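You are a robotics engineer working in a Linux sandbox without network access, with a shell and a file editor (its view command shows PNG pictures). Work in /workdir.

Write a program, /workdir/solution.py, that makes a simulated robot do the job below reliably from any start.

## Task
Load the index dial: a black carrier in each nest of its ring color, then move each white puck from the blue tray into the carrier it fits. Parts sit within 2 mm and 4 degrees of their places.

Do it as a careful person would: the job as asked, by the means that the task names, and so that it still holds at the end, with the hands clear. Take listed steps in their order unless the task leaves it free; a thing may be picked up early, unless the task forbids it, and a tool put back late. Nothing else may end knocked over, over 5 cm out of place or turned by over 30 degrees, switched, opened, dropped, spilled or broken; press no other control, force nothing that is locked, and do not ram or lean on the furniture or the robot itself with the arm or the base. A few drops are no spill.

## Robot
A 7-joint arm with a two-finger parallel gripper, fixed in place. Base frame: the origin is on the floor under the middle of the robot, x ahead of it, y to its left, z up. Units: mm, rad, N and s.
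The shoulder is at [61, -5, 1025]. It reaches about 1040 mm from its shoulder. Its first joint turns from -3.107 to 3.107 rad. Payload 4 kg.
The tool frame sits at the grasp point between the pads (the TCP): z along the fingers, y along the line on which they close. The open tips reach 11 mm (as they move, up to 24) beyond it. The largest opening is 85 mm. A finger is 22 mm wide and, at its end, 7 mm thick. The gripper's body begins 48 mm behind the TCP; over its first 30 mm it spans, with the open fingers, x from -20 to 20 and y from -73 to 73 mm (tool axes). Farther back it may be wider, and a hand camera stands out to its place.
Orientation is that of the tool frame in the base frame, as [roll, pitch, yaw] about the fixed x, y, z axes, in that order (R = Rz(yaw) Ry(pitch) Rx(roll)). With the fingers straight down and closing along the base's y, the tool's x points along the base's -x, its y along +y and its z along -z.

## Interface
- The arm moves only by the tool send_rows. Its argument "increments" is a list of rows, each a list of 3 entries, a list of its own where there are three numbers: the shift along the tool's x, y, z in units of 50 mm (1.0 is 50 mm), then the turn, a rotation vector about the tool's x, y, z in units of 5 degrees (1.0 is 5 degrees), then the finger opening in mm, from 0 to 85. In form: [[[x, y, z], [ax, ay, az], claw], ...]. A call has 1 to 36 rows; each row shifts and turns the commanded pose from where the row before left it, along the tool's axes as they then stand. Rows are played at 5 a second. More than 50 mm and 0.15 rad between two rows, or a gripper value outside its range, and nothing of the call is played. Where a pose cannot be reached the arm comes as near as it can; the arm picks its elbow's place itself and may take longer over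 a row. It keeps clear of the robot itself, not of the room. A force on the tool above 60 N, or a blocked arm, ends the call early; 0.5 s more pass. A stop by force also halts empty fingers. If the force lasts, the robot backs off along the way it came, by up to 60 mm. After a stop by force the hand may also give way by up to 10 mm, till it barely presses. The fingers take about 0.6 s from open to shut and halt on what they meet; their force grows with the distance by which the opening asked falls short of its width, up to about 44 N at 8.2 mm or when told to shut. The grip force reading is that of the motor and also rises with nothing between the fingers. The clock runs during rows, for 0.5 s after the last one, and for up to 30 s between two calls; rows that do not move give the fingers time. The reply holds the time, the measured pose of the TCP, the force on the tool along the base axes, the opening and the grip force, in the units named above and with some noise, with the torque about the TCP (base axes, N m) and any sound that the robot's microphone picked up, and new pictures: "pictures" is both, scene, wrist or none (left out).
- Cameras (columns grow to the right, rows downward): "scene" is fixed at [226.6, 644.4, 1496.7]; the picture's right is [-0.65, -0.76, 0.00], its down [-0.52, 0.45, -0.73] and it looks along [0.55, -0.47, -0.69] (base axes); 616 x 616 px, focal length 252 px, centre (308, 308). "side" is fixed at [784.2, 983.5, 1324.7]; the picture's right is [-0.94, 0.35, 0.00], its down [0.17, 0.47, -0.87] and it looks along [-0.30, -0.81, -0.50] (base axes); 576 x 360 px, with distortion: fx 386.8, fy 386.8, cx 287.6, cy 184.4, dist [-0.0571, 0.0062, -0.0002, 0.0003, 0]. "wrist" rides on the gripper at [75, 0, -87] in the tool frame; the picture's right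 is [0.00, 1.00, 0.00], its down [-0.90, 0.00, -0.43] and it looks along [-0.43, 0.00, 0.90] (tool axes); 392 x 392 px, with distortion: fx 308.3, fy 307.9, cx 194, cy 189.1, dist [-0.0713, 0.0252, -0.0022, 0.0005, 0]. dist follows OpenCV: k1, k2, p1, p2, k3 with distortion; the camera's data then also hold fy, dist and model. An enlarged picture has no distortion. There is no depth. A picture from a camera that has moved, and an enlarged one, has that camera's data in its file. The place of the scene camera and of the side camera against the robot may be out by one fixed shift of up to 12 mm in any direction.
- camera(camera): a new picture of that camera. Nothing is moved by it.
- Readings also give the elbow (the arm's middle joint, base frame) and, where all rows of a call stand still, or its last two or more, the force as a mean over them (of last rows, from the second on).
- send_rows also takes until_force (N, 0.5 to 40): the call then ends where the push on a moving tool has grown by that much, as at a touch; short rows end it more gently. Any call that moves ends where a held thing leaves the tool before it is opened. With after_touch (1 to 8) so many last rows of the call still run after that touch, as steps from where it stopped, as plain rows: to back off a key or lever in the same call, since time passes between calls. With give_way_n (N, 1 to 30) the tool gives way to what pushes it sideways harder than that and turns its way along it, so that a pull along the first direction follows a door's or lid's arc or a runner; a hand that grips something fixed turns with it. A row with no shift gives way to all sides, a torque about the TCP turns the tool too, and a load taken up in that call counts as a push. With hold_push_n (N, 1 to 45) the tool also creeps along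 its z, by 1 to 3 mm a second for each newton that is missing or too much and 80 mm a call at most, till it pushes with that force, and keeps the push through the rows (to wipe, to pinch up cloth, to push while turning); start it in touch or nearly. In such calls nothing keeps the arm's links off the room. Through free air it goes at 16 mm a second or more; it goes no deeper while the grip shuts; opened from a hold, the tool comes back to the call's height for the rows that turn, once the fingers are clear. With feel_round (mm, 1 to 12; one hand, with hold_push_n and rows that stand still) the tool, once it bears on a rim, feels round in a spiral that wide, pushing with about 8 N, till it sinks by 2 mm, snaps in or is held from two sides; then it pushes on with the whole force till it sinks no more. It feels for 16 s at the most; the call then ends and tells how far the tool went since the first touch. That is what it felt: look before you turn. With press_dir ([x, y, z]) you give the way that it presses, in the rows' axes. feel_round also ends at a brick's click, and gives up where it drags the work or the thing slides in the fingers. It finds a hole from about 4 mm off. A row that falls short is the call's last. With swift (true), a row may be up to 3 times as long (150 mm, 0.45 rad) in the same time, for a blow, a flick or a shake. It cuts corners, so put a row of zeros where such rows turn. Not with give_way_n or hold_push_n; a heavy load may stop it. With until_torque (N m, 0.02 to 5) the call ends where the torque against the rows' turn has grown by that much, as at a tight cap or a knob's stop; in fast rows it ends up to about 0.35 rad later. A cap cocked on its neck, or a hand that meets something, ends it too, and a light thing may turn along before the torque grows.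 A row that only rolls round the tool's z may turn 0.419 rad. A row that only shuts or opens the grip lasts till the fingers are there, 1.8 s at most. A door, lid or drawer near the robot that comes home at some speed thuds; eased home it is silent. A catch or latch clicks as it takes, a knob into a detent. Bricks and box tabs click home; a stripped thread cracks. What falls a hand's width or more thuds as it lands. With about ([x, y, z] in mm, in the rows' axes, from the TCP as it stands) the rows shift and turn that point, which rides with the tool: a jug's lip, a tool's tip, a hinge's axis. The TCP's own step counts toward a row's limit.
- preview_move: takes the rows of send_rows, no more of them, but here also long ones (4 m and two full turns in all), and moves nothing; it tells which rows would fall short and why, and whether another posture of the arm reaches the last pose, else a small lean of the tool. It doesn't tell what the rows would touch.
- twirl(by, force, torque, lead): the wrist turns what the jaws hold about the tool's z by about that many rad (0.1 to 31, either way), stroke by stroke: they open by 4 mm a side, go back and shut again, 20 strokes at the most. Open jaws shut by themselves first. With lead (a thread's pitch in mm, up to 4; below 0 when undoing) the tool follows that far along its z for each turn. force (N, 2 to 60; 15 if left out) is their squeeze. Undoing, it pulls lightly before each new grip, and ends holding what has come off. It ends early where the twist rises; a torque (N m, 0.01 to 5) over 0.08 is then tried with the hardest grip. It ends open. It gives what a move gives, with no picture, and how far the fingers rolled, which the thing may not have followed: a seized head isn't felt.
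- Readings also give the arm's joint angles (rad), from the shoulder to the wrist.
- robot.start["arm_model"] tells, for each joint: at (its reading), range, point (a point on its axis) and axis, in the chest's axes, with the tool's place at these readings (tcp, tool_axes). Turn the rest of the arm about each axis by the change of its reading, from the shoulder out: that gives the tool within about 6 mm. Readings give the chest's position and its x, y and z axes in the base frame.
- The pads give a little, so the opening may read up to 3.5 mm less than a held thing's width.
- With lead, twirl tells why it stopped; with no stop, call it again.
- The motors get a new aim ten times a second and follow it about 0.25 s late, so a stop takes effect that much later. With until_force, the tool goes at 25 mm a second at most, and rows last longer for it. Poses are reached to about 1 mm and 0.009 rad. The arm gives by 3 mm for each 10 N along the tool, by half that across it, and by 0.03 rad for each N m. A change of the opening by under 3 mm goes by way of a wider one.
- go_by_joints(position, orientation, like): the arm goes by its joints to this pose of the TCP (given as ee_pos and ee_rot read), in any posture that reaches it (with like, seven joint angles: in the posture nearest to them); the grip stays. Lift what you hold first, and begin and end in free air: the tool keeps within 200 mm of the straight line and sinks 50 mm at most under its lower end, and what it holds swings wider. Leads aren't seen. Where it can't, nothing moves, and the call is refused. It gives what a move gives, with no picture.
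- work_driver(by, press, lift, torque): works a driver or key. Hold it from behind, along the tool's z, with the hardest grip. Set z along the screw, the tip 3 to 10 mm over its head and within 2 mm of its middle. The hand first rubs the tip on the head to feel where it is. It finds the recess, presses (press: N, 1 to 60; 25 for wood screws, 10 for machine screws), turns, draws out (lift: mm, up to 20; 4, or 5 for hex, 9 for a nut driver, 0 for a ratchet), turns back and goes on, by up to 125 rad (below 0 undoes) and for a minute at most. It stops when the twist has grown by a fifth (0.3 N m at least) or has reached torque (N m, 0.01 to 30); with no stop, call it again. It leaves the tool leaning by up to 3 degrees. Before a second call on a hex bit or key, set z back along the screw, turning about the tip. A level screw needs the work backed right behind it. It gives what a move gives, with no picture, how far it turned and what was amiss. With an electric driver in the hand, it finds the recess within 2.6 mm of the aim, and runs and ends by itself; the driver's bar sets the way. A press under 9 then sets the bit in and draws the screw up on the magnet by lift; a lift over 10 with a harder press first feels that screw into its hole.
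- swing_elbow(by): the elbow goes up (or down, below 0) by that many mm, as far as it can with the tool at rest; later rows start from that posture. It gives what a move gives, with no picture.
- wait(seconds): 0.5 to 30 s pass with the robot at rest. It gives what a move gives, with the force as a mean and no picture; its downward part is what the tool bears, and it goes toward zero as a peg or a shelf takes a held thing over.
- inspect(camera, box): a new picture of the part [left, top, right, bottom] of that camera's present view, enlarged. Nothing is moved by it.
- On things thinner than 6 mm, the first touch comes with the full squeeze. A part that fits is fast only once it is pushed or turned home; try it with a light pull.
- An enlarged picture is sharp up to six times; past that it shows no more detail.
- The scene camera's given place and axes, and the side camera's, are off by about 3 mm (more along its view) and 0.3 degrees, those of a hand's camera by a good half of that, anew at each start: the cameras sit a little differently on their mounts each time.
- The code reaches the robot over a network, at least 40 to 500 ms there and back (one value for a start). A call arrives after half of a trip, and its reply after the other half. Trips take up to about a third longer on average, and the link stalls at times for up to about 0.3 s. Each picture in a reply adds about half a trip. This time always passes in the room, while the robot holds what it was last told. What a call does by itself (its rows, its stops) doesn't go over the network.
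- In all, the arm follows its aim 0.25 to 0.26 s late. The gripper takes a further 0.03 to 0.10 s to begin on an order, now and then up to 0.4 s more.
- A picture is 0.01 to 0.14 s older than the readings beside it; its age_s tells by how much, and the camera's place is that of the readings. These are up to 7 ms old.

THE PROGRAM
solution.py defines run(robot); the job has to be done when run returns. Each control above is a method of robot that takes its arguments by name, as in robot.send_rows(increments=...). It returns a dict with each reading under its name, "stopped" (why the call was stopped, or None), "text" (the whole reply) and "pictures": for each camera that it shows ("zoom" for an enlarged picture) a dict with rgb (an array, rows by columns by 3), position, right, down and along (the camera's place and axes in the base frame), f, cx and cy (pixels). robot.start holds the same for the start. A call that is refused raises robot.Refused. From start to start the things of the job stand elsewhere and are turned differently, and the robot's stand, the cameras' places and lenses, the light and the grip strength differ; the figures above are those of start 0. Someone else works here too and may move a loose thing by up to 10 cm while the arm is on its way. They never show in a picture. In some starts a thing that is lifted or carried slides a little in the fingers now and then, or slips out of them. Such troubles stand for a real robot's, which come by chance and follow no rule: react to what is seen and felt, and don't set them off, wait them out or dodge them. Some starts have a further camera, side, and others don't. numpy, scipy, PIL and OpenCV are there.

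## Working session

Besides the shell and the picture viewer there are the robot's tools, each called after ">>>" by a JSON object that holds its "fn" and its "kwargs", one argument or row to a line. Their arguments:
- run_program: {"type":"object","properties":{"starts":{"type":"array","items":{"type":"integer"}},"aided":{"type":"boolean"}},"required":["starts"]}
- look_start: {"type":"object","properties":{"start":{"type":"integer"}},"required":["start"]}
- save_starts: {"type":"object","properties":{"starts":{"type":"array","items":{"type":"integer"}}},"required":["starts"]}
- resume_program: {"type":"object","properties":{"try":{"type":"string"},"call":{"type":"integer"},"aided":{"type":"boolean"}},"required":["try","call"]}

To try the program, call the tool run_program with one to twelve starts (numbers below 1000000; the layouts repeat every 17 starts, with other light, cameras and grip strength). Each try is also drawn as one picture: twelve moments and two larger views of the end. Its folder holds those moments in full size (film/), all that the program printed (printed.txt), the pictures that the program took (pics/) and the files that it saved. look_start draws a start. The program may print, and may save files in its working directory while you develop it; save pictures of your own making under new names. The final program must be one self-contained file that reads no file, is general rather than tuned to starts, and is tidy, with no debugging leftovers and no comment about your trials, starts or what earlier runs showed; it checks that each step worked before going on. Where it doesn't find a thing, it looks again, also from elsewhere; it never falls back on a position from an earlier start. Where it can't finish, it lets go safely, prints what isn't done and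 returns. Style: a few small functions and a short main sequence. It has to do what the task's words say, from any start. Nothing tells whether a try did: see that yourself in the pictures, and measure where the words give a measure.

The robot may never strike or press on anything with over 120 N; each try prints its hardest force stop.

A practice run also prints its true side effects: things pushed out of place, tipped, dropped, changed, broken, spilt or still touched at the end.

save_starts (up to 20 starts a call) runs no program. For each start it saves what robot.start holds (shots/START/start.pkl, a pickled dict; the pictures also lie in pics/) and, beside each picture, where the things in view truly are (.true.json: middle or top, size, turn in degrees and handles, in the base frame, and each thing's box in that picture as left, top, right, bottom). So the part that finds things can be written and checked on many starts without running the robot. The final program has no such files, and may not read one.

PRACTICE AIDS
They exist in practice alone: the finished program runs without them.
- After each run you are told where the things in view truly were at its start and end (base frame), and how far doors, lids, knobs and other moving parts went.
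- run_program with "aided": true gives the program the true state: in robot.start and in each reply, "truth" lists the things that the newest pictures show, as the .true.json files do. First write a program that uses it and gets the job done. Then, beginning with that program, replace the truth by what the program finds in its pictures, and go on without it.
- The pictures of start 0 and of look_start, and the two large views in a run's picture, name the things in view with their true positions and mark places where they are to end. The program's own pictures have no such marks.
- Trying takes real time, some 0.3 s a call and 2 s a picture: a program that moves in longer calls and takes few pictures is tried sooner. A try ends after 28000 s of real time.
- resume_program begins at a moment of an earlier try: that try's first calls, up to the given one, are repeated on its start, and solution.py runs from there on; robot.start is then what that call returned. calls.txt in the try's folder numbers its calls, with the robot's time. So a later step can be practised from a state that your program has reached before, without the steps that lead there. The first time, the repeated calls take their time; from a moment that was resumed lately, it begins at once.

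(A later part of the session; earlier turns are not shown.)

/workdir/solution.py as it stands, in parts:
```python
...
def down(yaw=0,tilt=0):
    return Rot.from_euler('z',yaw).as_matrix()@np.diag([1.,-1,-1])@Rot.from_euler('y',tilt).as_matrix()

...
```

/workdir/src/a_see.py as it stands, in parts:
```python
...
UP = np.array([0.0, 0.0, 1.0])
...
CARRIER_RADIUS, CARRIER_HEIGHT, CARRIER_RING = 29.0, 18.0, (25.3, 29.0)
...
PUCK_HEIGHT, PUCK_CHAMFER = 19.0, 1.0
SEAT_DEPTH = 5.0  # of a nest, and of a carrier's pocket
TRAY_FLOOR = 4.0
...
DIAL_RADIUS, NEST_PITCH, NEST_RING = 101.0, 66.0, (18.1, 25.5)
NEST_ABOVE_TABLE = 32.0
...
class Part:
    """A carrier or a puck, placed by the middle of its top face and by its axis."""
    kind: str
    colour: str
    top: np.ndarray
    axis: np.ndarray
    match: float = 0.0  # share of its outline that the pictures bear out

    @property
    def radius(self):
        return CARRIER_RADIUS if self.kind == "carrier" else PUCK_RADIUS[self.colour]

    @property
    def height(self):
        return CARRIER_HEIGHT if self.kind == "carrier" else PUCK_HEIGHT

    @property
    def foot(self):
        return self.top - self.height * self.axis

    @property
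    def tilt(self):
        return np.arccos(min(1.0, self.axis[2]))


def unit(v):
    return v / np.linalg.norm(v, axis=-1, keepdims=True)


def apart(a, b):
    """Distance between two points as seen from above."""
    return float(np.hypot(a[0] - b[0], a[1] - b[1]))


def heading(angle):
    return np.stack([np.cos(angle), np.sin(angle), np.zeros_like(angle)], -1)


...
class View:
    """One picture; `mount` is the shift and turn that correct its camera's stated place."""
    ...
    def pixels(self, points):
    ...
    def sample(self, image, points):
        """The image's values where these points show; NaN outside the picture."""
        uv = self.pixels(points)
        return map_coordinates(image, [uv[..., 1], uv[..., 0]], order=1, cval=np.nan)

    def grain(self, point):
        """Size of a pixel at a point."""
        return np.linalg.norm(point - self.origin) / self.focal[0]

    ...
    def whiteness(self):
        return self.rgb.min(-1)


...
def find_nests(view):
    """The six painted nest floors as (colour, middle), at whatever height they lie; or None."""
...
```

```bash
cd /workdir; cat > src/b_move.py <<'E'


# ---------------------------------------------------------------- moving

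SHOULDER = np.array([60.0, 0.0, 1025.0])
ARM_SPAN, HAND_LENGTH = 712.0, 310.0  # shoulder to wrist with the elbow still bent; wrist to TCP
CAMERA_AT, CAMERA_ALONG = np.array([75.0, 0.0, -87.0]), unit(np.array([-0.43, 0.0, 0.90]))
CAMERA_DOWN = 0.445  # the lean at which the camera looks straight down
FINGER_HALF_WIDTH = 11.0
OPEN = 85.0
SURVEY_HEIGHT = 1080.0


def hand_axes(yaw, lean=0.0):
    """Fingers down and the camera on the side `yaw`, the finger tips leaning that way by `lean`."""
    return Rotation.from_euler("ZXY", [yaw, np.pi, lean]).as_matrix()


def bearing(point):
    return np.arctan2(point[1] - SHOULDER[1], point[0] - SHOULDER[0])


def reachable(point, axes):
    return np.linalg.norm(point - HAND_LENGTH * axes[:, 2] - SHOULDER) < ARM_SPAN


def tip_reach(opening):
    """How far the finger tips stand beyond the TCP."""
    return np.interp(opening, [0, 36, 48, 58, 70, 85], [24.0, 23.0, 21.4, 19.6, 16.3, 11.0])


def hand_points(opening):
    """Points on the outside of the fingers and of the gripper's body, in the tool frame."""
    tip, pad = tip_reach(opening), opening / 2
    slices = [(tip, 11, pad), (tip, 11, pad + 7), (tip - 20, 11, pad + 9), (tip - 38, 14, pad + 22),
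              (-48, 20, 73), (-48, 20, 35), (-48, 20, 0), (-80, 45, 0)]
    return np.array([[across * x, side * y, z] for z, x, y in slices for across in (-1, 0, 1) for side in (-1, 1)])


class Arm:
    """Straight moves in the base frame. Rows are relative, so the commanded pose is kept track of here."""

    def __init__(self, robot):
        self.robot = robot
        self.reading = robot.start
        self.aim, self.aim_axes = self.point, self.axes
        self.opening = OPEN

    @property
    def point(self):
        return np.array(self.reading["ee_pos"])

    @property
    def axes(self):
        return Rotation.from_euler("xyz", self.reading["ee_rot"]).as_matrix()

    @property
    def width(self):
        return self.reading["gripper_width"]

    def take_posture(self):
        """Bring the elbow up and the last joint to the middle of its range, high over the bench."""
        self.rise_to(SURVEY_HEIGHT - 30)
        point = np.array([450.0, 0.0, SURVEY_HEIGHT])
        self.reading = self.robot.go_by_joints(position=list(point), orientation=[np.pi, 0.0, 0.0],
                                               like=[0.0, 0.2, 0.0, 1.5, 0.0, 1.4, 0.0])
        self.follow(point, hand_axes(0.0))

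    def follow(self, point, axes):
        """Update the commanded pose after a move to (point, axes); tells whether the tool got there."""
        shift = self.point - point
        turn = Rotation.from_matrix(self.axes @ axes.T).as_rotvec()
        turned = np.linalg.norm(turn) < 0.02
        arrived = turned and np.linalg.norm(shift) < 6 and not self.reading["stopped"]
        self.aim = point + shift * (0.25 if arrived else 1.0)
        self.aim_axes = Rotation.from_rotvec(turn * (0.25 if turned else 1.0)).as_matrix() @ axes
        return arrived

    def move(self, point, axes=None, opening=None, pace=35.0, touch=None, rest=1):
        """Go straight to a pose by `pace` mm a row, or until a push of `touch` N; tells whether it got there."""
        axes = self.aim_axes if axes is None else axes
        self.opening = self.opening if opening is None else float(opening)
        shift, turn = point - self.aim, Rotation.from_matrix(self.aim_axes.T @ axes).as_rotvec()
        count = int(np.clip(np.ceil(max(np.linalg.norm(shift) / pace, np.linalg.norm(turn) / 0.13)), 1, 33))
        rows = []
        for i in range(count):
            now = self.aim_axes @ Rotation.from_rotvec(turn * i / count).as_matrix()
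            rows.append([list(now.T @ shift / count / 50), list(np.degrees(turn) / count / 5), self.opening])
        rows += [[[0, 0, 0], [0, 0, 0], self.opening]] * (0 if touch else rest)
        self.reading = self.robot.send_rows(increments=rows, **({"until_force": touch} if touch else {}))
        return self.follow(point, axes)

    def rise_to(self, z, pace=35.0):
        return self.aim[2] > z - 1 or self.move(np.r_[self.aim[:2], z], pace=pace, rest=0)

    def align(self, point):
        """Take out the last millimetre of error."""
        for _ in range(3):
            error = point - self.point
            if np.hypot(*error[:2]) < 0.5 and abs(error[2]) < 0.7:
                break
            self.move(self.aim + 0.8 * error)

    def set_fingers(self, opening):
        self.move(self.aim, opening=opening, rest=3)
E
cat > src/c_job.py <<'E'


# ---------------------------------------------------------------- the job

TIP_CLEARANCE = 2.5  # between the finger tips and the rim of a seat
FREE_HEIGHT = 85.0  # above the table; the empty fingers travel this high
TRIES = 6


class Unfinished(Exception):
    """The job cannot go on."""


def grip_pose(part, yaw, lean):
    """The TCP and axes that grip a part as deep as its seat allows."""
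    depth = part.height - SEAT_DEPTH - TIP_CLEARANCE - FINGER_HALF_WIDTH * np.sin(lean)
    axes = hand_axes(yaw, lean)
    tips = part.top - depth * UP + heading(yaw) * (3.0 + depth / 2) * np.tan(lean)
    return tips - tip_reach(2 * part.radius) * axes[:, 2], axes


def room_for_hand(point, axes, opening, obstacles):
    """The least gap between the hand and upright cylinders given as (middle of the top, radius)."""
    hand = point + hand_points(opening) @ axes.T
    gaps = [np.maximum(np.linalg.norm(hand[:, :2] - top[:2], axis=1) - radius, 3 * (hand[:, 2] - top[2])).min()
            for top, radius in obstacles]
    return min(gaps, default=np.inf)


def clutter(view, part, yaw):
    """How strong the edges are that the picture shows where the fingers would come down."""
    along, across = np.meshgrid(np.arange(-14.0, 14.1), part.radius + np.arange(4.0, 16.1))
    worst = 0.0
    for side in (-1, 1):
        points = part.top - 5 * UP + along[..., None] * heading(yaw) + side * across[..., None] * heading(yaw + np.pi / 2)
        slope = np.hypot(*np.gradient(view.sample(view.whiteness(), points)))
        worst = max(worst, np.nan_to_num(np.minimum(slope, 12.0), nan=6.0).mean())
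    return worst


def distinct(view, parts):
    """The best of each group of guesses that cover the same spot of the picture."""
    kept = []
    for part in sorted(parts, key=lambda part: -part.match):
        spot = view.pixels(part.top)
        if all(np.linalg.norm(spot - view.pixels(other.top)) * view.grain(part.top) > 25 for other in kept):
            kept.append(part)
    return kept


class Job:
    def __init__(self, robot):
        self.robot = robot
        self.arm = Arm(robot)
        self.mount = np.zeros(6)
        self.dial = None  # middle of the nests' floors
        self.table = None
        self.seats = {"carrier": [], "puck": []}  # each part as it is to end
        self.done = []  # the seats seen to be filled
        self.loose = []  # the other parts, where they were last seen

    # ---- looking

    def look(self):
        return View(self.robot.camera(camera="wrist")["pictures"]["wrist"], self.mount)

    def close_up(self, point, half=48.0):
        """An enlarged picture of what lies round a point."""
        camera = self.robot.start["pictures"]["wrist"]
        local = self.arm.axes.T @ (point - self.arm.point) - CAMERA_AT
        scale = camera["f"] / (local @ CAMERA_ALONG)
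        middle = [camera["cx"], camera["cy"]] + scale * np.array([local[1], local @ np.cross(CAMERA_ALONG, [0, 1, 0])])
        size = camera["rgb"].shape[0]
        half = min(half * scale, size / 2)
        middle = np.clip(middle, half, size - half)
        box = [int(v) for v in np.r_[middle - half, middle + half]]
        return View(self.robot.inspect(camera="wrist", box=box)["pictures"]["zoom"], self.mount)

    def travel(self, point, axes, opening=None):
        """Move the empty hand, first rising clear of everything on the bench."""
        if self.table is not None:
            self.arm.rise_to(self.table + FREE_HEIGHT + tip_reach(self.arm.opening))
        return self.arm.move(point, axes, opening)

    def look_at(self, point, distance, yaw=0.0, lean=CAMERA_DOWN):
        """Picture a point from a distance, the hand turned by `yaw` from its bearing and leaning as reach needs."""
        for lean in np.arange(lean, 1.0, 0.05):
            axes = hand_axes(bearing(point) + yaw, lean)
            tcp = point - axes @ (CAMERA_AT + distance * CAMERA_ALONG)
            if reachable(tcp, axes):
                break
            yaw *= 0.9
        self.travel(tcp, axes, OPEN)
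        return self.look()

    def survey_views(self, round_number):
        """Pictures of the whole bench in reach; each round takes them from other places."""
        radius, lean, shift = [(440, 0.52, 0.0), (480, 0.68, 0.2), (380, 0.35, -0.2)][round_number % 3]
        angles = np.linspace(-0.65, 0.65, 4) + shift
        for angle in angles if bearing(self.arm.point) < 0 else angles[::-1]:
            point = np.r_[(SHOULDER + radius * heading(angle))[:2], SURVEY_HEIGHT]
            self.arm.rise_to(SURVEY_HEIGHT - 130)
            self.arm.move(point, hand_axes(angle, lean), OPEN)
            yield self.look()

    def find_dial(self):
        """Find the nests, and correct the hand camera's mount by viewing them from several sides."""
        for round_number in range(3):
            for view in self.survey_views(round_number):
                nests = find_nests(view)
                if nests is None:
                    continue
                middle = np.mean([point for _, point in nests], axis=0)
                pictures = [self.look_at(middle, 250, yaw, lean).picture
                            for yaw, lean in ((0.0, 0.8), (1.1, 0.2), (0.0, 0.0), (-1.1, 0.2))]
                nests, mount, match = fit_dial(pictures + [view.picture], nests)
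                if match > 0.6:
                    return self.note_dial(nests, mount)
        raise Unfinished("the dial was not found")

    def note_dial(self, nests, mount):
        self.mount = mount
        self.dial = np.mean([floor for _, floor in nests], axis=0)
        self.table = self.dial[2] - NEST_ABOVE_TABLE
        for colour, floor in sorted(nests, key=lambda nest: nest[1][1]):
            rim = floor + CARRIER_HEIGHT * UP
            self.seats["carrier"].append(Part("carrier", colour, rim, UP))
            self.seats["puck"].insert(0, Part("puck", colour, rim + (PUCK_HEIGHT - SEAT_DEPTH) * UP, UP))

    def on_dial(self, point):
        return apart(point, self.dial) < DIAL_RADIUS

    def spot(self, view, kind):
        """The parts of a kind in a picture that are not in a filled seat."""
        if kind == "carrier":
            guesses, levels = carrier_guesses, (self.table + CARRIER_HEIGHT, self.dial[2] + 22, self.dial[2] + 36)
        else:
            guesses, levels = puck_guesses, (self.table + TRAY_FLOOR + PUCK_HEIGHT, self.dial[2] + 34)
        parts = [part for z in levels for part in guesses(view, z)
                 if part.match > 0.45 and self.on_dial(part.top) == (z > self.dial[2])]
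        return [part for part in distinct(view, parts)
                if not any(seat.kind == kind and apart(seat.top, part.top) < 10 for seat in self.done)]

    def remember(self, parts):
        for part in parts:
            known = [old for old in self.loose if old.kind == part.kind and apart(old.top, part.top) < 25]
            if all(old.match <= part.match + 0.05 for old in known):
                self.loose = [old for old in self.loose if old not in known] + [part]

    def forget(self, kind, point, within):
        self.loose = [part for part in self.loose if part.kind != kind or apart(part.top, point) > within]

    def find(self, seat):
        """A loose part for a seat, with a picture of it from straight above; or None."""
        for round_number in range(4):
            for _ in range(8):
                hints = [part for part in self.loose if (part.kind, part.colour) == (seat.kind, seat.colour)]
                if not hints:
                    break
                hint = max(hints, key=lambda part: min(part.match, 0.75) - apart(part.top, seat.top) / 5000)
                view = self.look_at(hint.top, 210 if not self.on_dial(hint.top) else 190)
                self.forget(seat.kind, hint.top, 60)
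                parts = self.spot(view, seat.kind)
                self.remember(parts)
                for part in parts:
                    if apart(part.top, hint.top) < 25 and part.colour == seat.colour:
                        self.forget(seat.kind, part.top, 25)
                        part = fit_part([view], part, rise=3.0, lean=0.05)
                        if part.match > 0.6:
                            return part, view
            if round_number < 3:
                for view in self.survey_views(round_number):
                    self.remember(self.spot(view, seat.kind))
        return None

    # ---- handling

    def seat_yaw(self, seat):
        """The yaw at which the fingers close along the dial's radius, clear of the neighbouring nests."""
        across = np.arctan2(*(seat.top - self.dial)[1::-1]) + np.pi / 2
        return bearing(seat.top) + (across - bearing(seat.top) + np.pi / 2) % np.pi - np.pi / 2

    def choose_grip(self, part, view, seat, blocked):
        """The yaw and lean that reach both part and seat and leave the fingers most room."""
        obstacles = [(other.top, other.radius) for other in self.loose + self.done if apart(other.top, part.top) > 20]
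        obstacles.append((self.dial + SEAT_DEPTH * UP, DIAL_RADIUS))
        grips = []
        for turn in np.radians(np.arange(-90, 91, 7.5)):
            yaw = bearing(part.top) + turn
            for lean in np.radians(np.arange(0, 41, 2)):
                point, axes = grip_pose(part, yaw, lean)
                seat_point, seat_axes = grip_pose(seat, self.seat_yaw(seat), lean)
                if reachable(point + FREE_HEIGHT * UP, axes) and reachable(seat_point + 35 * UP, seat_axes):
                    room = room_for_hand(point, axes, 2 * part.radius + 10, obstacles)
                    cost = 2 * max(0.0, 6 - room) + clutter(view, part, yaw) + 0.5 * abs(turn) + 8 * lean
                    cost += sum(20 * max(0.0, np.cos(2 * (yaw - old))) ** 2 for old in blocked)
                    grips.append((cost, yaw, lean))
                    break
        return min(grips)[1:] if grips else None

    def holds(self, part):
        return abs(self.arm.width - 2 * part.radius) < 3

    def pick(self, part, view, seat, blocked):
        """Grip a part and lift it; gives its top and axis in the tool frame, or None."""
        arm = self.arm
        grip = self.choose_grip(part, view, seat, blocked)
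        if grip is None:
            return None
        point, axes = grip_pose(part, *grip)
        high = self.table + FREE_HEIGHT + tip_reach(2 * part.radius)
        self.travel(np.r_[point[:2], high], axes, 2 * part.radius + 10)
        seen = fit_part([self.close_up(part.top)], part, rise=3.0, lean=0.05)
        self.remember([part])
        if seen.match < 0.6 or apart(seen.top, part.top) > 4:
            return None
        point, axes = grip_pose(seen, *grip)
        if not arm.move(point, axes, pace=5.0, touch=7.0):
            blocked.append(grip[0])
            return None
        arm.align(point)
        arm.set_fingers(2 * part.radius - 12)
        if not self.holds(part):
            arm.set_fingers(2 * part.radius + 10)
            return None
        self.forget(part.kind, part.top, 25)
        held = replace(seen, top=arm.axes.T @ (seen.top - arm.point) * [1, 0, 1], axis=arm.axes.T @ seen.axis)
        overhang = DIAL_RADIUS + part.radius + 4 - apart(part.top, self.dial)
        if overhang > 0 and not self.on_dial(part.top):
            arm.move(arm.aim + overhang * unit((part.top - self.dial) * [1, 1, 0]) + 1.5 * UP, pace=5.0, touch=7.0)
        return held

    def measure_held(self, held):
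        """The held part's top and axis in the tool frame, as the camera sees them now."""
        arm = self.arm
        guess = replace(held, top=arm.point + arm.axes @ held.top, axis=arm.axes @ held.axis)
        seen = fit_part([self.close_up(guess.top)], guess, rise=3.0, lean=0.1)
        return replace(seen, top=arm.axes.T @ (seen.top - arm.point) * [1, 0, 1], axis=arm.axes.T @ seen.axis)

    def place(self, held, seat):
        """Carry the held part to its seat and lower it in."""
        arm = self.arm
        lean = np.arctan2(held.axis[0], -held.axis[2])
        axes = hand_axes(self.seat_yaw(seat), round(lean / 0.035) * 0.035)
        over = seat.top + (seat.height + 10) * UP - axes @ held.top
        if not (arm.rise_to(over[2], pace=15.0) and arm.move(over, axes, pace=25.0) and self.holds(held)):
            return False
        self.measure_held(held)
        home = seat.top - arm.axes @ held.top
        arm.move(home + (SEAT_DEPTH + 3) * UP, pace=5.0, touch=6.0)
        arm.align(home + (SEAT_DEPTH + 3) * UP)
        arm.move(arm.aim - (SEAT_DEPTH + 7) * UP, pace=2.0, touch=8.0)
        self.gap = arm.point - home
        arm.set_fingers(2 * held.radius + 8)
        return True

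    def sits(self, seat, views):
        seen = fit_part(views, seat, rise=3.0, lean=0.1)
        return seen.match > 0.45 and apart(seen.top, seat.top) < 1.6 and abs(seen.top[2] - seat.top[2]) < 1.6 and seen.tilt < 0.05

    def fill(self, seat):
        blocked = []
        for _ in range(TRIES):
            found = self.find(seat)
            if found is None:
                break
            held = self.pick(*found, seat, blocked)
            if held is None:
                continue
            if self.place(held, seat):
                self.arm.rise_to(self.arm.aim[2] + 40)
                self.sits(seat, [self.close_up(seat.top)])
                self.done.append(seat)
                return
            self.remember([replace(held, top=np.r_[self.arm.point[:2], self.table + held.height], axis=UP)])
            self.look()
        raise Unfinished(f"no {seat.colour} {seat.kind} could be seated")


def run(robot):
    job = Job(robot)
    try:
        job.arm.take_posture()
        job.find_dial()
        for kind in ("carrier", "puck"):
            for seat in job.seats[kind]:
                job.fill(seat)
    except Unfinished as reason:
        print("Not done:", reason)
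    job.arm.rise_to(job.table + 200)
    job.look()
E
cat > src/z_dev.py <<'E'


# ---- development logging
import pickle as _pk, traceback as _tb
np.set_printoptions(precision=1, suppress=True, linewidth=200)
_LOG = []
class _Spy:
    def __init__(s, robot): s.r = robot; s.start = robot.start; s.Refused = robot.Refused; s.truth = robot.start.get('truth'); s.n = 0
    def __getattr__(s, name):
        def call(**kw):
            r = getattr(s.r, name)(**kw); s.n += 1
            if r.get('truth'): s.truth = r['truth']
            st = r.get('stopped')
            if (st and 'as much as was asked' not in st) or 'out of reach' in r['text'] or 'sound' in r['text'] or 'thud' in r['text']:
                print('  !!', s.n, name, r.get('clock'), r.get('ee_pos'), r.get('gripper_width'), [l[:150] for l in r['text'].split('\n') if any(w in l for w in ('stop', 'reach', 'sound', 'thud', 'left'))])
            _LOG.append(('call', s.n, name, {k: v for k, v in kw.items() if k != 'increments'}, r))
            return r
        return call
def _p(p):
    return None if p is None else '%s %s %s t%.1f m%.2f' % (p.kind[0], p.colour[0], p.top, np.degrees(np.arccos(min(1, abs(p.axis[2])))), p.match)
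def _true(p):
    th = [t for t in (_SPY.truth or []) if 'test ' + p.kind in t['name']]
    if not th: return ''
    t = min(th, key=lambda t: apart(t['centre'], p.top))
    return ' true-d %s t%s' % (p.top - p.axis * p.height / 2 - t['centre'], t['tilt'])
_fit = fit_part
def fit_part(views, guess, **kw):
    import sys
    r = _fit(views, guess, **kw); who = sys._getframe(1).f_code.co_name
    _LOG.append(('fit', _SPY.n, who, [v.picture for v in views], guess.__dict__, r.__dict__, _SPY.truth))
    print('   ', _SPY.n, who, _p(r), 'd', r.top - guess.top, _true(r))
    return r
_fd = fit_dial
def fit_dial(p, n):
    r = _fd(p, n); print('dial', np.round(np.mean([q for _, q in r[0]], 0), 2).tolist(), r[1][:3], r[1][3:] * 1000, round(r[2], 2)); _LOG.append(('dial', r)); return r
def _wrap(name, show):
    f = getattr(Job, name)
    def g(self, *a, **k):
        r = f(self, *a, **k); s = show(self, a, r)
        if s: print(' ', _SPY.n, round(self.arm.reading['clock']), name, s)
        return r
    setattr(Job, name, g)
_wrap('choose_grip', lambda j, a, r: r and 'yaw %.0f lean %.0f j %s' % (np.degrees(r[0] - bearing(a[0].top)), np.degrees(r[1]), j.arm.reading['joint angles']))
_wrap('pick', lambda j, a, r: '%s w %.1f' % (_p(r), j.arm.width))
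_wrap('place', lambda j, a, r: '%s gap %s' % (r, getattr(j, 'gap', None)))
_run = run
def run(robot):
    global _SPY
    _SPY = _Spy(robot)
    try: _run(_SPY)
    finally: _pk.dump(_LOG, open('log.pkl', 'wb'))
    print('\n' * 70)
E
cat > build.sh <<'E'
#!/bin/sh
cd /workdir
if [ "$1" = final ]; then cat src/a_see.py src/b_move.py src/c_job.py > solution.py; else cat src/a_see.py src/b_move.py src/c_job.py src/z_dev.py > solution.py; fi
python3 -c "import solution"
E
chmod +x build.sh; ./build.sh; python3 -c "
from solution import *
print(hand_axes(0.3,0.4).round(3).tolist(), (Rotation.from_euler('z',0.3).as_matrix()@np.diag([1.,-1,-1])@Rotation.from_euler('y',0.4).as_matrix()).round(3).tolist(), np.cross(CAMERA_ALONG,[0,1,0]).tolist(), (hand_axes(0,.4).T@UP).tolist())"
```

```text
[[0.88, 0.296, 0.372], [0.272, -0.955, 0.115], [0.389, 0.0, -0.921]] [[0.88, 0.296, 0.372], [0.272, -0.955, 0.115], [0.389, 0.0, -0.921]] [-0.9023038158503489, 0.0, -0.4311007120173889] [0.38941834230865047, 1.2246467991473532e-16, -0.9210609940028851]
```

>>> {"fn": "run_program", "kwargs": {
  "starts": [0],
  "aided": true
}}

```text
start 0: the program ran to its end; ended at 407 s after 248 calls; force stops 0; side effects: none; picture: runs/005_start0/film.png
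truly, at the start (base frame, mm): small test carrier middle [571.0, 419.0, 804.0], turned 148.0 degrees; small test puck middle [509.0, -141.0, 808.0], turned -94.0 degrees; medium test carrier middle [750.0, 284.0, 804.0], turned 113.0 degrees; medium test puck middle [584.0, -219.0, 808.0], turned -94.0 degrees; large test carrier middle [449.0, 515.0, 804.0], turned 103.0 degrees; large test puck middle [514.0, -68.0, 808.0], turned -94.0 degrees; small test carrier middle [632.0, 553.0, 804.0], turned 24.0 degrees; small test puck middle [579.0, -81.0, 808.0], turned -74.0 degrees; medium test carrier middle [485.0, 231.0, 804.0], turned 92.0 degrees; medium test puck middle [589.0, -146.0, 808.0], turned -94.0 degrees; large test carrier middle [577.0, 310.0, 804.0], turned -3.0 degrees; large test puck middle [504.0, -214.0, 808.0], turned -94.0 degrees; infeed tray middle [549.0, -141.0, 800.0], turned -94.0 degrees; rubber stamp middle [770.0, -210.0, 834.0], turned -90.0 degrees; notepad middle [765.0, -30.0, 799.0], turned -87.0 degrees
truly, at the end (base frame, mm): small test carrier middle [554.0, 32.0, 836.0], turned -171.0 degrees; small test puck middle [554.0, 32.0, 849.0], turned -77.0 degrees; medium test carrier middle [497.0, 131.0, 836.0], turned 106.0 degrees; medium test puck middle [612.0, 66.0, 849.0], turned 34.0 degrees; large test carrier middle [612.0, 131.0, 836.0], turned -13.0 degrees; large test puck middle [612.0, 130.0, 849.0], turned -94.0 degrees; small test carrier middle [554.0, 164.0, 836.0], turned -21.0 degrees; small test puck middle [555.0, 164.0, 849.0], turned -66.0 degrees; medium test carrier middle [612.0, 65.0, 836.0], turned 123.0 degrees; medium test puck middle [498.0, 131.0, 849.0], turned -17.0 degrees; large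 test carrier middle [497.0, 65.0, 836.0], turned -13.0 degrees; large test puck middle [497.0, 65.0, 849.0], turned -91.0 degrees; infeed tray middle [549.0, -141.0, 800.0], turned -94.0 degrees; notepad middle [765.0, -30.0, 799.0], turned -87.0 degrees; rubber stamp middle [770.0, -210.0, 834.0], turned -90.0 degrees; puck middle [923.0, 186.0, 808.0], turned -90.0 degrees
truly, parts that move: zero button slides from 0 (shut) to 4 (open) mm: -0 at the start, -0 to -0 on the way, -0 at the end; read button slides from 0 (shut) to 4 (open) mm: -0 at the start, -0 to -0 on the way, -0 at the end
2] t0
  176 292 place True gap [ 0.4 -0.8 -0.3]
    178 sits p y [497.8 129.3 858.4] t4.3 m0.83 d [ 0.3 -2.2 -0.7]  true-d [ 0.2 -1.1 -0.1] t0
    180 find p r [514.3 -67.2 818.4] t0.5 m1.00 d [-0.2  0.2  0.3]  true-d [0.3 0.9 0.9] t0
  180 297 choose_grip yaw -53 lean 0 j [-0.065, 0.22, 0.098, 2.218, -0.094, 0.255, 0.093]
    182 pick p r [513.5 -66.5 816.8] t1.1 m0.93 d [-0.8  0.7 -1.5]  true-d [-0.4  1.6 -0.7] t0
  187 310 pick p r [ 0.4  0.  10.5] t0.9 m0.93 w 47.2
    190 measure_held p r [613.8 130.9 888.7] t2.2 m0.78 d [ 0.6 -1.2  0.9]  true-d [-0.3  0.3 -0.8] t1
  194 321 place True gap [ 0.   0.4 -1.7]
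    196 sits p r [612.3 130.9 859.1] t2.5 m0.88 d [ 0.4 -0.  -0. ]  true-d [0.2 0.5 0.6] t0
    198 find p r [ 504.8 -214.1  818.5] t0.1 m1.00 d [-0.3 -0.4  0.4]  true-d [ 0.8 -0.1  1. ] t0
  198 326 choose_grip yaw -38 lean 0 j [-0.353, 0.284, 0.126, 2.122, -0.14, 0.295, 0.14]
    200 pick p r [ 504.3 -213.9  817.4] t0.5 m0.89 d [-0.5  0.2 -1.1]  true-d [ 0.3  0.2 -0.1] t0
  204 337 pick p r [-0.1  0.   9.5] t0.4 m0.89 w 47.6
    207 measure_held p r [498.5  65.2 887.8] t2.3 m0.81 d [ 0.6 -0.3 -0.6]  true-d [ 0.2  0.5 -0.7] t1
  211 350 place True gap [ 0.2  0.3 -0.6]
    213 sits p r [497.3  65.6 859.4] t1.2 m0.88 d [0.2 0.1 0.3]  true-d [0.5 0.5 0.9] t0
    215 find p y [ 585.  -219.1  818.5] t0.3 m1.00 d [0.2 0.3 0.4]  true-d [ 1.  -0.1  1. ] t0
  215 354 choose_grip yaw -45 lean 0 j [-0.337, 0.422, 0.082, 1.887, -0.098, 0.391, 0.094]
    217 pick p y [ 584.2 -218.5  817.2] t0.4 m0.90 d [-0.8  0.6 -1.3]  true-d [ 0.2  0.6 -0.3] t0
  220 364 pick p y [ 0.5 -0.  10.8] t0.3 m0.90 w 42.1
    223 measure_held p y [612.1  65.9 890.5] t2.3 m0.81 d [1.1 1.1 1. ]  true-d [ 1.1  0.5 -0. ] t0
  229 379 place True gap [ 0.1  0.3 -1.1]
    231 sits p y [611.6  63.9 858.7] t7.2 m0.85 d [ 0.2 -1.  -0.4]  true-d [ 0.2 -1.   0.3] t0
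    233 find p g [ 509.8 -140.5  818.8] t0.2 m1.00 d [-0.3  0.1  0.7]  true-d [0.8 0.5 1.3] t0
  233 384 choose_grip yaw 0 lean 0 j [-0.227, 0.243, 0.096, 2.189, -0.106, 0.265, 0.108]
    235 pick p g [ 509.6 -140.9  818.3] t1.4 m1.00 d [-0.2 -0.3 -0.5]  true-d [0.4 0.2 0.8] t0
  238 393 pick p g [ 0.1  0.  11.6] t1.5 m1.00 w 35.3
    241 measure_held p g [554.7  33.1 886.4] t1.7 m0.85 d [0.2 0.6 0.3]  true-d [ 0.7  0.8 -0.1] t2
  244 404 place True gap [-0.4 -0.2  0.6]
    246 sits p g [555.   31.8 859.1] t7.5 m0.85 d [ 0.9 -0.4  0. ]  true-d [-0.1  0.3  0.7] t0
```

```bash
cd /workdir; head -42 runs/005_start0/printed.txt | cut -c1-130; python3 - <<'E'
s=open('src/z_dev.py').read()
s=s.replace("_LOG = []\n","_LOG = []\n_TXT = []\n_print = print\ndef print(*a):\n    s = ' '.join(str(x) for x in a); _TXT.append(s)\n    if s.startswith(('Not done', 'All')): _print(s)\n")
s=s.replace("    finally: _pk.dump(_LOG, open('log.pkl', 'wb'))\n    print('\\n' * 70)\n","    finally: _pk.dump(_LOG, open('log.pkl', 'wb')); open('dev.txt', 'w').write('\\n'.join(_TXT) + '\\n')\n")
open('src/z_dev.py','w').write(s)
E
./build.sh; du -sh runs/005_start0; df -h . | tail -1
```

```text
dial [554.49, 98.2, 827.09] [ 0.1 -1.9 -2.8] [ 0.4 -2.6 -2.2] 0.99
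    23 find c g [572.3 419.3 813.4] t0.1 m1.00 d [0.1 0.3 0.3]  true-d [1.3 0.2 0.4] t0
  23 48 choose_grip yaw -82 lean 0 j [0.305, 0.707, -0.637, 1.543, 0.735, 0.653, -0.565]
    25 pick c g [572.4 418.8 815.2] t0.1 m1.00 d [ 0.2 -0.4  1.9]  true-d [ 1.4 -0.2  2.2] t0
  29 60 pick c g [-0.2  0.   9.2] t0.1 m1.00 w 57.9
  !! 31 send_rows 62.6 [573.5, 393.9, 882.1] 46.0 ['stopped in row 3: the held thing left the tool; the commanded pose is now the 
  31 63 place False gap None
    37 find c g [574.4 423.2 813.6] t0.1 m1.00 d [-0.2 -0.2  0.6]  true-d [0.4 0.1 0.6] t0
  37 69 choose_grip yaw -90 lean 0 j [0.319, 0.709, -0.621, 1.532, 0.71, 0.648, -0.545]
    39 pick c g [574.2 421.9 815.6] t0.2 m1.00 d [-0.2 -1.3  1.9]  true-d [ 0.2 -1.2  2.6] t0
  42 80 pick c g [-0.  -0.   9.8] t0.2 m1.00 w 57.8
    45 measure_held c g [555.7  30.7 873.3] t0.5 m1.00 d [ 0.5 -0.1 -1.4]  true-d [ 1.8 -0.4  1.3] t0
  48 91 place True gap [-0.1 -0.1  2.4]
    50 sits c g [554.6  32.5 846.6] t0.0 m1.00 d [0.4 0.3 1.6]  true-d [0.6 0.5 1.6] t0
    52 find c y [485.7 231.1 814.1] t0.1 m1.00 d [-0.1  0.   1. ]  true-d [0.7 0.1 1.1] t0
  52 95 choose_grip yaw 0 lean 0 j [0.023, 0.337, -0.592, 2.135, 0.674, 0.339, -0.644]
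    54 pick c y [486.5 231.1 815.3] t0.1 m1.00 d [ 0.7 -0.   1.2]  true-d [1.5 0.1 2.3] t0
  57 104 pick c y [0.  0.  8.8] t0.3 m1.00 w 57.9
    60 measure_held c y [610.6  63.9 871.2] t0.5 m1.00 d [ 0.2  0.  -0.9]  true-d [0.7 0.9 1.2] t0
  66 118 place True gap [0.1 0.3 2.3]
    68 sits c y [612.2  65.1 847.1] t0.2 m1.00 d [0.8 0.2 2. ]  true-d [1.3 1.1 2.1] t0
    71 find c r [577.3 310.1 812.9] t0.0 m1.00 d [ 0.2 -0.2 -0.2]  true-d [ 0.3  0.1 -0.1] t0
  71 122 choose_grip yaw -82 lean 0 j [0.182, 0.557, -0.518, 1.772, 0.614, 0.496, -0.52]
    73 pick c r [577.3 309.2 815.2] t0.1 m1.00 d [-0.  -0.9  2.2]  true-d [ 0.3 -0.8  2.2] t0
  76 134 pick c r [-0.2  0.   9.5] t0.2 m1.00 w 57.5
    79 measure_held c r [495.6  65.2 871.8] t0.4 m1.00 d [ 0.3  0.4 -1. ]  true-d [ 0.7 -0.9  1.8] t0
  82 144 place True gap [-0.3 -0.9  2.2]
    84 sits c r [497.2  64.9 846.5] t0.1 m1.00 d [-0.  -0.6  1.4]  true-d [ 1.1 -0.   1.5] t0
    86 find c r [449.9 514.6 813. ] t0.3 m1.00 d [-0.1  0.1 -0. ]  true-d [ 0.9 -0.4  0. ] t0
  86 149 choose_grip yaw 0 lean 0 j [0.567, 0.656, -0.567, 1.602, 0.661, 0.593, -0.525]
    88 pick c r [450.5 515.2 815.4] t0.2 m1.00 d [0.6 0.6 2.4]  true-d [1.6 0.2 2.4] t0
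  93 161 pick c r [-0.9 -0.  10.3] t0.5 m1.00 w 57.3
    96 measure_held c r [611.2 129.4 872.7] t0.8 m1.00 d [-0.2  0.7 -0.9]  true-d [ 0.1 -0.7  1.7] t1
  100 174 place True gap [ 0.3 -0.5  2.3]
    102 sits c r [612.1 130.3 847. ] t0.2 m1.00 d [ 0.3 -0.6  1.9]  true-d [ 0.1 -0.7  2. ] t0
    104 find c y [751.3 284.3 813.4] t0.1 m1.00 d [-0.3  0.2  0.3]  true-d [1.3 0.3 0.4] t0
  104 179 choose_grip yaw 45 lean 16 j [0.265, 0.798, -0.243, 1.215, 0.274, 0.707, -0.178]
    106 pick c y [751.3 284.6 815.5] t0.2 m1.00 d [0.  0.3 2.1]  true-d [1.3 0.6 2.5] t0
  110 190 pick c y [ 0.2  0.  12.4] t16.1 m1.00 w 57.7
    113 measure_held c y [498.5 130.3 871.6] t0.6 m1.00 d [ 0.9  0.4 -0.3]  true-d [1.6 0.4 1.6] t1
  116 200 place True gap [-0.2  0.8  2.5]
    118 sits c y [498.1 132.1 847.3] t0.6 m1.00 d [0.6 0.6 2.2]  true-d [1.1 0.  2.3] t0
47M	runs/005_start0
/dev/vda        252G  1.5G   80G   2% /
```

>>> {"fn": "run_program", "kwargs": {
  "starts": [1,2,3,4],
  "aided": true
}}

```text
start 1: the program ran to its end; ended at 426 s after 249 calls; force stops 0; side effects: none; picture: runs/006_start1/film.png
truly, at the start (base frame, mm): small test carrier middle [670.0, 27.0, 804.0], turned -125.0 degrees; small test puck middle [488.0, -339.0, 808.0], turned -92.0 degrees; medium test carrier middle [541.0, 96.0, 804.0], turned 44.0 degrees; medium test puck middle [551.0, -407.0, 808.0], turned 16.0 degrees; large test carrier middle [515.0, 206.0, 804.0], turned -78.0 degrees; large test puck middle [502.0, -264.0, 808.0], turned 121.0 degrees; small test carrier middle [540.0, 331.0, 804.0], turned -67.0 degrees; small test puck middle [570.0, -268.0, 808.0], turned -92.0 degrees; medium test carrier middle [615.0, 202.0, 804.0], turned -140.0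 degrees; medium test puck middle [568.0, -341.0, 808.0], turned -92.0 degrees; large test carrier middle [444.0, 27.0, 804.0], turned -167.0 degrees; large test puck middle [486.0, -412.0, 808.0], turned -92.0 degrees; infeed tray middle [528.0, -338.0, 800.0], turned -92.0 degrees
truly, at the end (base frame, mm): small test carrier middle [553.0, -168.0, 836.0], turned -98.0 degrees; small test puck middle [554.0, -168.0, 849.0], turned -54.0 degrees; medium test carrier middle [612.0, -136.0, 836.0], turned 29.0 degrees; medium test puck middle [612.0, -136.0, 849.0], turned 136.0 degrees; large test carrier middle [612.0, -69.0, 836.0], turned -79.0 degrees; large test puck middle [612.0, -70.0, 849.0], turned 143.0 degrees; small test carrier middle [555.0, -36.0, 836.0], turned -176.0 degrees; small test puck middle [556.0, -36.0, 849.0], turned -38.0 degrees; medium test carrier middle [498.0, -69.0, 836.0], turned -160.0 degrees; medium test puck middle [498.0, -70.0, 849.0], turned 2.0 degrees; large test carrier middle [498.0, -135.0, 836.0], turned 106.0 degrees; large test puck middle [498.0, -136.0, 849.0], turned -33.0 degrees; infeed tray middle [528.0, -338.0, 800.0], turned -92.0 degrees; notepad middle [765.0, -230.0, 799.0], turned -87.0 degrees; rubber stamp middle [770.0, -410.0, 834.0], turned -90.0 degrees; puck middle [923.0, -14.0, 808.0], turned -90.0 degrees
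truly, parts that move: emergency stop knob slides from 0 (shut) to 8 (open) mm: 0 at the start, 0 to 0 on the way, 0 at the end

start 2: the program ran to its end; ended at 466 s after 252 calls; force stops 0; side effects: none; picture: runs/006_start2/film.png
truly, at the start (base frame, mm): small test carrier middle [581.0, 54.0, 804.0], turned 124.0 degrees; small test puck middle [606.0, -325.0, 808.0], turned -79.0 degrees; medium test carrier middle [767.0, -33.0, 804.0], turned -122.0 degrees; medium test puck middle [724.0, -389.0, 808.0], turned -80.0 degrees; large test carrier middle [636.0, 324.0, 804.0], turned -12.0 degrees; large test puck middle [593.0, -253.0, 808.0], turned -79.0 degrees; small test carrier middle [696.0, 164.0, 804.0], turned -25.0 degrees; small test puck middle [658.0, -240.0, 808.0], turned -83.0 degrees; medium test carrier middle [565.0, 230.0, 804.0], turned -113.0 degrees; medium test puck middle [685.0, -310.0, 808.0], turned -79.0 degrees; large test carrier middle [582.0, 149.0, 804.0], turned -90.0 degrees; large test puck middle [620.0, -397.0, 808.0], turned -79.0 degrees; infeed tray middle [645.0, -315.0, 800.0], turned -79.0 degrees
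truly, at the end (base frame, mm): small test carrier middle [654.0, -169.0, 836.0], turned 127.0 degrees; small test puck middle [655.0, -168.0, 849.0], turned -48.0 degrees; medium test carrier middle [712.0, -135.0, 836.0], turned -67.0 degrees; medium test puck middle [712.0, -136.0, 849.0], turned -27.0 degrees; large test carrier middle [711.0, -70.0, 836.0], turned -18.0 degrees; large test puck middle [712.0, -71.0, 849.0], turned -92.0 degrees; small test carrier middle [655.0, -36.0, 836.0], turned 35.0 degrees; small test puck middle [655.0, -37.0, 849.0], turned -24.0 degrees; medium test carrier middle [597.0, -69.0, 836.0], turned -159.0 degrees; medium test puck middle [597.0, -69.0, 849.0], turned 14.0 degrees; large test carrier middle [597.0, -135.0, 836.0], turned 143.0 degrees; large test puck middle [597.0, -136.0, 849.0], turned -89.0 degrees; infeed tray middle [645.0, -315.0, 800.0], turned -79.0 degrees; notepad middle [865.0, -230.0, 799.0], turned -87.0 degrees; rubber stamp middle [870.0, -410.0, 834.0], turned -90.0 degrees; bench scale tare button middle [1004.0, -265.0, 814.0], slid to -0.0 (shut 0.0, open 2.0)
truly, parts that move: bench scale tare button slides from 0 (shut) to 2 (open) mm: -0 at the start, -0 to -0 on the way, -0 at the end; zero button slides from 0 (shut) to 4 (open) mm: -0 at the start, -0 to -0 on the way, -0 at the end; read button slides from 0 (shut) to 4 (open) mm: -0 at the start, -0 to -0 on the way, -0 at the end

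start 3: the program ran to its end; ended at 84 s after 55 calls; force stops 0; side effects: none; picture: runs/006_start3/film.png
truly, at the start (base frame, mm): small test carrier middle [527.0, 339.0, 804.0], turned -102.0 degrees; small test puck middle [426.0, -120.0, 808.0], turned -58.0 degrees; medium test carrier middle [454.0, 231.0, 804.0], turned 22.0 degrees; medium test puck middle [553.0, -189.0, 808.0], turned 33.0 degrees; large test carrier middle [456.0, 535.0, 804.0], turned -2.0 degrees; large test puck middle [445.0, -49.0, 808.0], turned -85.0 degrees; small test carrier middle [547.0, 428.0, 804.0], turned 88.0 degrees; small test puck middle [547.0, -27.0, 808.0], turned -52.0 degrees; medium test carrier middle [592.0, 246.0, 804.0], turned -37.0 degrees; medium test puck middle [531.0, -114.0, 808.0], turned -85.0 degrees; large test carrier middle [434.0, 343.0, 804.0], turned 11.0 degrees; large test puck middle [459.0, -195.0, 808.0], turned -85.0 degrees; infeed tray middle [491.0, -116.0, 800.0], turned -85.0 degrees
truly, at the end (base frame, mm): small test carrier middle [527.0, 339.0, 804.0], turned -102.0 degrees; small test puck middle [426.0, -120.0, 808.0], turned -58.0 degrees; medium test carrier middle [454.0, 231.0, 804.0], turned 22.0 degrees; medium test puck middle [553.0, -189.0, 808.0], turned 33.0 degrees; large test carrier middle [456.0, 535.0, 804.0], turned -2.0 degrees; large test puck middle [445.0, -49.0, 808.0], turned -85.0 degrees; small test carrier middle [547.0, 428.0, 804.0], turned 88.0 degrees; small test puck middle [547.0, -27.0, 808.0], turned -52.0 degrees; medium test carrier middle [592.0, 246.0, 804.0], turned -37.0 degrees; medium test puck middle [531.0, -114.0, 808.0], turned -85.0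 degrees; large test carrier middle [434.0, 343.0, 804.0], turned 11.0 degrees; large test puck middle [459.0, -195.0, 808.0], turned -85.0 degrees; ring gauge middle [705.0, 430.0, 802.0], turned -90.0 degrees; zero button middle [839.0, 535.0, 874.0], slid to -0.0 (shut 0.0, open 4.0); puck middle [705.0, 650.0, 804.0], turned -90.0 degrees; puck middle [873.0, 186.0, 808.0], turned -90.0 degrees
truly, parts that move: zero button slides from 0 (shut) to 4 (open) mm: -0 at the start, -0 to -0 on the way, -0 at the end
Not done: no green carrier could be seated

start 4: the program ran to its end; ended at 454 s after 262 calls; force stops 0; side effects: none; picture: runs/006_start4/film.png
truly, at the start (base frame, mm): small test carrier middle [589.0, 80.0, 804.0], turned -59.0 degrees; small test puck middle [646.0, -229.0, 808.0], turned -173.0 degrees; medium test carrier middle [748.0, 408.0, 804.0], turned -23.0 degrees; medium test puck middle [701.0, -313.0, 808.0], turned -90.0 degrees; large test carrier middle [647.0, 302.0, 804.0], turned 87.0 degrees; large test puck middle [620.0, -167.0, 808.0], turned -90.0 degrees; small test carrier middle [696.0, 74.0, 804.0], turned 168.0 degrees; small test puck middle [700.0, -166.0, 808.0], turned -90.0 degrees; medium test carrier middle [599.0, 199.0, 804.0], turned -167.0 degrees; medium test puck middle [701.0, -240.0, 808.0], turned -90.0 degrees; large test carrier middle [689.0, 216.0, 804.0], turned 13.0 degrees; large test puck middle [608.0, -300.0, 808.0], turned 77.0 degrees; infeed tray middle [661.0, -237.0, 800.0], turned -90.0 degrees
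truly, at the end (base frame, mm): small test carrier middle [655.0, 14.0, 836.0], turned -121.0 degrees; small test puck middle [655.0, -118.0, 849.0], turned -152.0 degrees; medium test carrier middle [597.0, -19.0, 836.0], turned 30.0 degrees; medium test puck middle [711.0, -84.0, 849.0], turned 34.0 degrees; large test carrier middle [712.0, -19.0, 836.0], turned 82.0 degrees; large test puck middle [711.0, -19.0, 849.0], turned 146.0 degrees; small test carrier middle [654.0, -118.0, 836.0], turned -110.0 degrees; small test puck middle [655.0, 14.0, 849.0], turned -38.0 degrees; medium test carrier middle [711.0, -85.0, 836.0], turned 158.0 degrees; medium test puck middle [598.0, -18.0, 849.0], turned -10.0 degrees; large test carrier middle [597.0, -85.0, 836.0], turned 15.0 degrees; large test puck middle [597.0, -85.0, 849.0], turned 31.0 degrees; infeed tray middle [660.0, -238.0, 800.0], turned -90.0 degrees; notepad middle [865.0, -180.0, 799.0], turned -87.0 degrees; rubber stamp middle [870.0, -360.0, 834.0], turned -90.0 degrees; bench scale tare button middle [1004.0, -215.0, 814.0], slid to -0.0 (shut 0.0, open 2.0)
truly, parts that move: bench scale tare button slides from 0 (shut) to 2 (open) mm: -0 at the start, -0 to -0 on the way, -0 at the end; zero button slides from 0 (shut) to 4 (open) mm: -0 at the start, -0 to -0 on the way, -0 at the end; read button slides from 0 (shut) to 4 (open) mm: -0 at the start, -0 to -0 on the way, -0 at the end
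```

```bash
cd /workdir; head -12 runs/006_start3/dev.txt | cut -c1-130; for i in 1 2 4; do echo "== $i"; grep -E '^dial|!!|None' runs/006_start$i/dev.txt | cut -c1-260; done; grep -h '!!' runs/005_start0/printed.txt
```

```text
  !! 8 send_rows 25.0 [441.6, 82.1, 966.6] 84.9 ['out of reach, approached as far as the arm can: row 5 (row 5: joint 4 at its end
dial [504.78, 98.16, 827.48] [-1.5 -1.4 -4.1] [ 4.3 -1.  -4.2] 1.0
    25 find c g [528.1 339.4 814.1] t0.0 m1.00 d [-0.3 -0.2  0.6]  true-d [1.1 0.4 1.1] t0
  25 54 choose_grip yaw -90 lean 0 j [3.03, -0.681, 2.077, 1.897, 1.138, 0.686, -0.937]
  !! 26 send_rows 56.1 [515.3, 326.7, 909.0] 67.9 ['out of reach, approached as far as the arm can: row 6 (row 6: joint 1 at its e
    27 pick c g [528.4 338.8 816.1] t0.3 m1.00 d [ 0.3 -0.6  2. ]  true-d [ 1.4 -0.2  3.1] t0
  !! 28 send_rows 57.1 [516.4, 326.2, 909.0] 68.4 ['out of reach, approached as far as the arm can: row 1 (row 1: joint 1 at its e
  28 57 pick None w 68.4
    30 find c g [528.1 339.3 814.1] t0.0 m1.00 d [-0.3  0.4  0.7]  true-d [1.1 0.3 1.1] t0
  30 59 choose_grip yaw 45 lean 0 j [2.925, -1.079, 1.555, 1.888, 1.492, 1.218, -1.114]
  !! 31 send_rows 61.3 [518.9, 331.8, 905.0] 67.9 ['out of reach, approached as far as the arm can: row 5 (row 5: joint 1 at its e
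    32 pick c g [528.1 339.8 816.2] t0.2 m1.00 d [-0.   0.5  2. ]  true-d [1.  0.8 3.2] t0
== 1
dial [554.81, -102.3, 827.19] [ 1.9 -1.6 -2.4] [  2.6   0.8 -10.6] 0.99
  !! 174 send_rows 304.3 [504.5, -256.9, 896.2] 36.2 ['stopped in row 2: the held thing left the tool; the commanded pose is now the measured one']
== 2
dial [653.78, -102.18, 827.21] [-0.9 -1.1 -3.7] [ 2.1 -1.  -2.6] 1.0
  31 68 pick None w 67.9
== 4
dial [653.77, -51.78, 827.16] [-1.8  0.2 -0.4] [-0.4 -4.2 -2.1] 1.0
  !! 31 send_rows 62.6 [573.5, 393.9, 882.1] 46.0 ['stopped in row 3: the held thing left the tool; the commanded pose is now the measured one']
```

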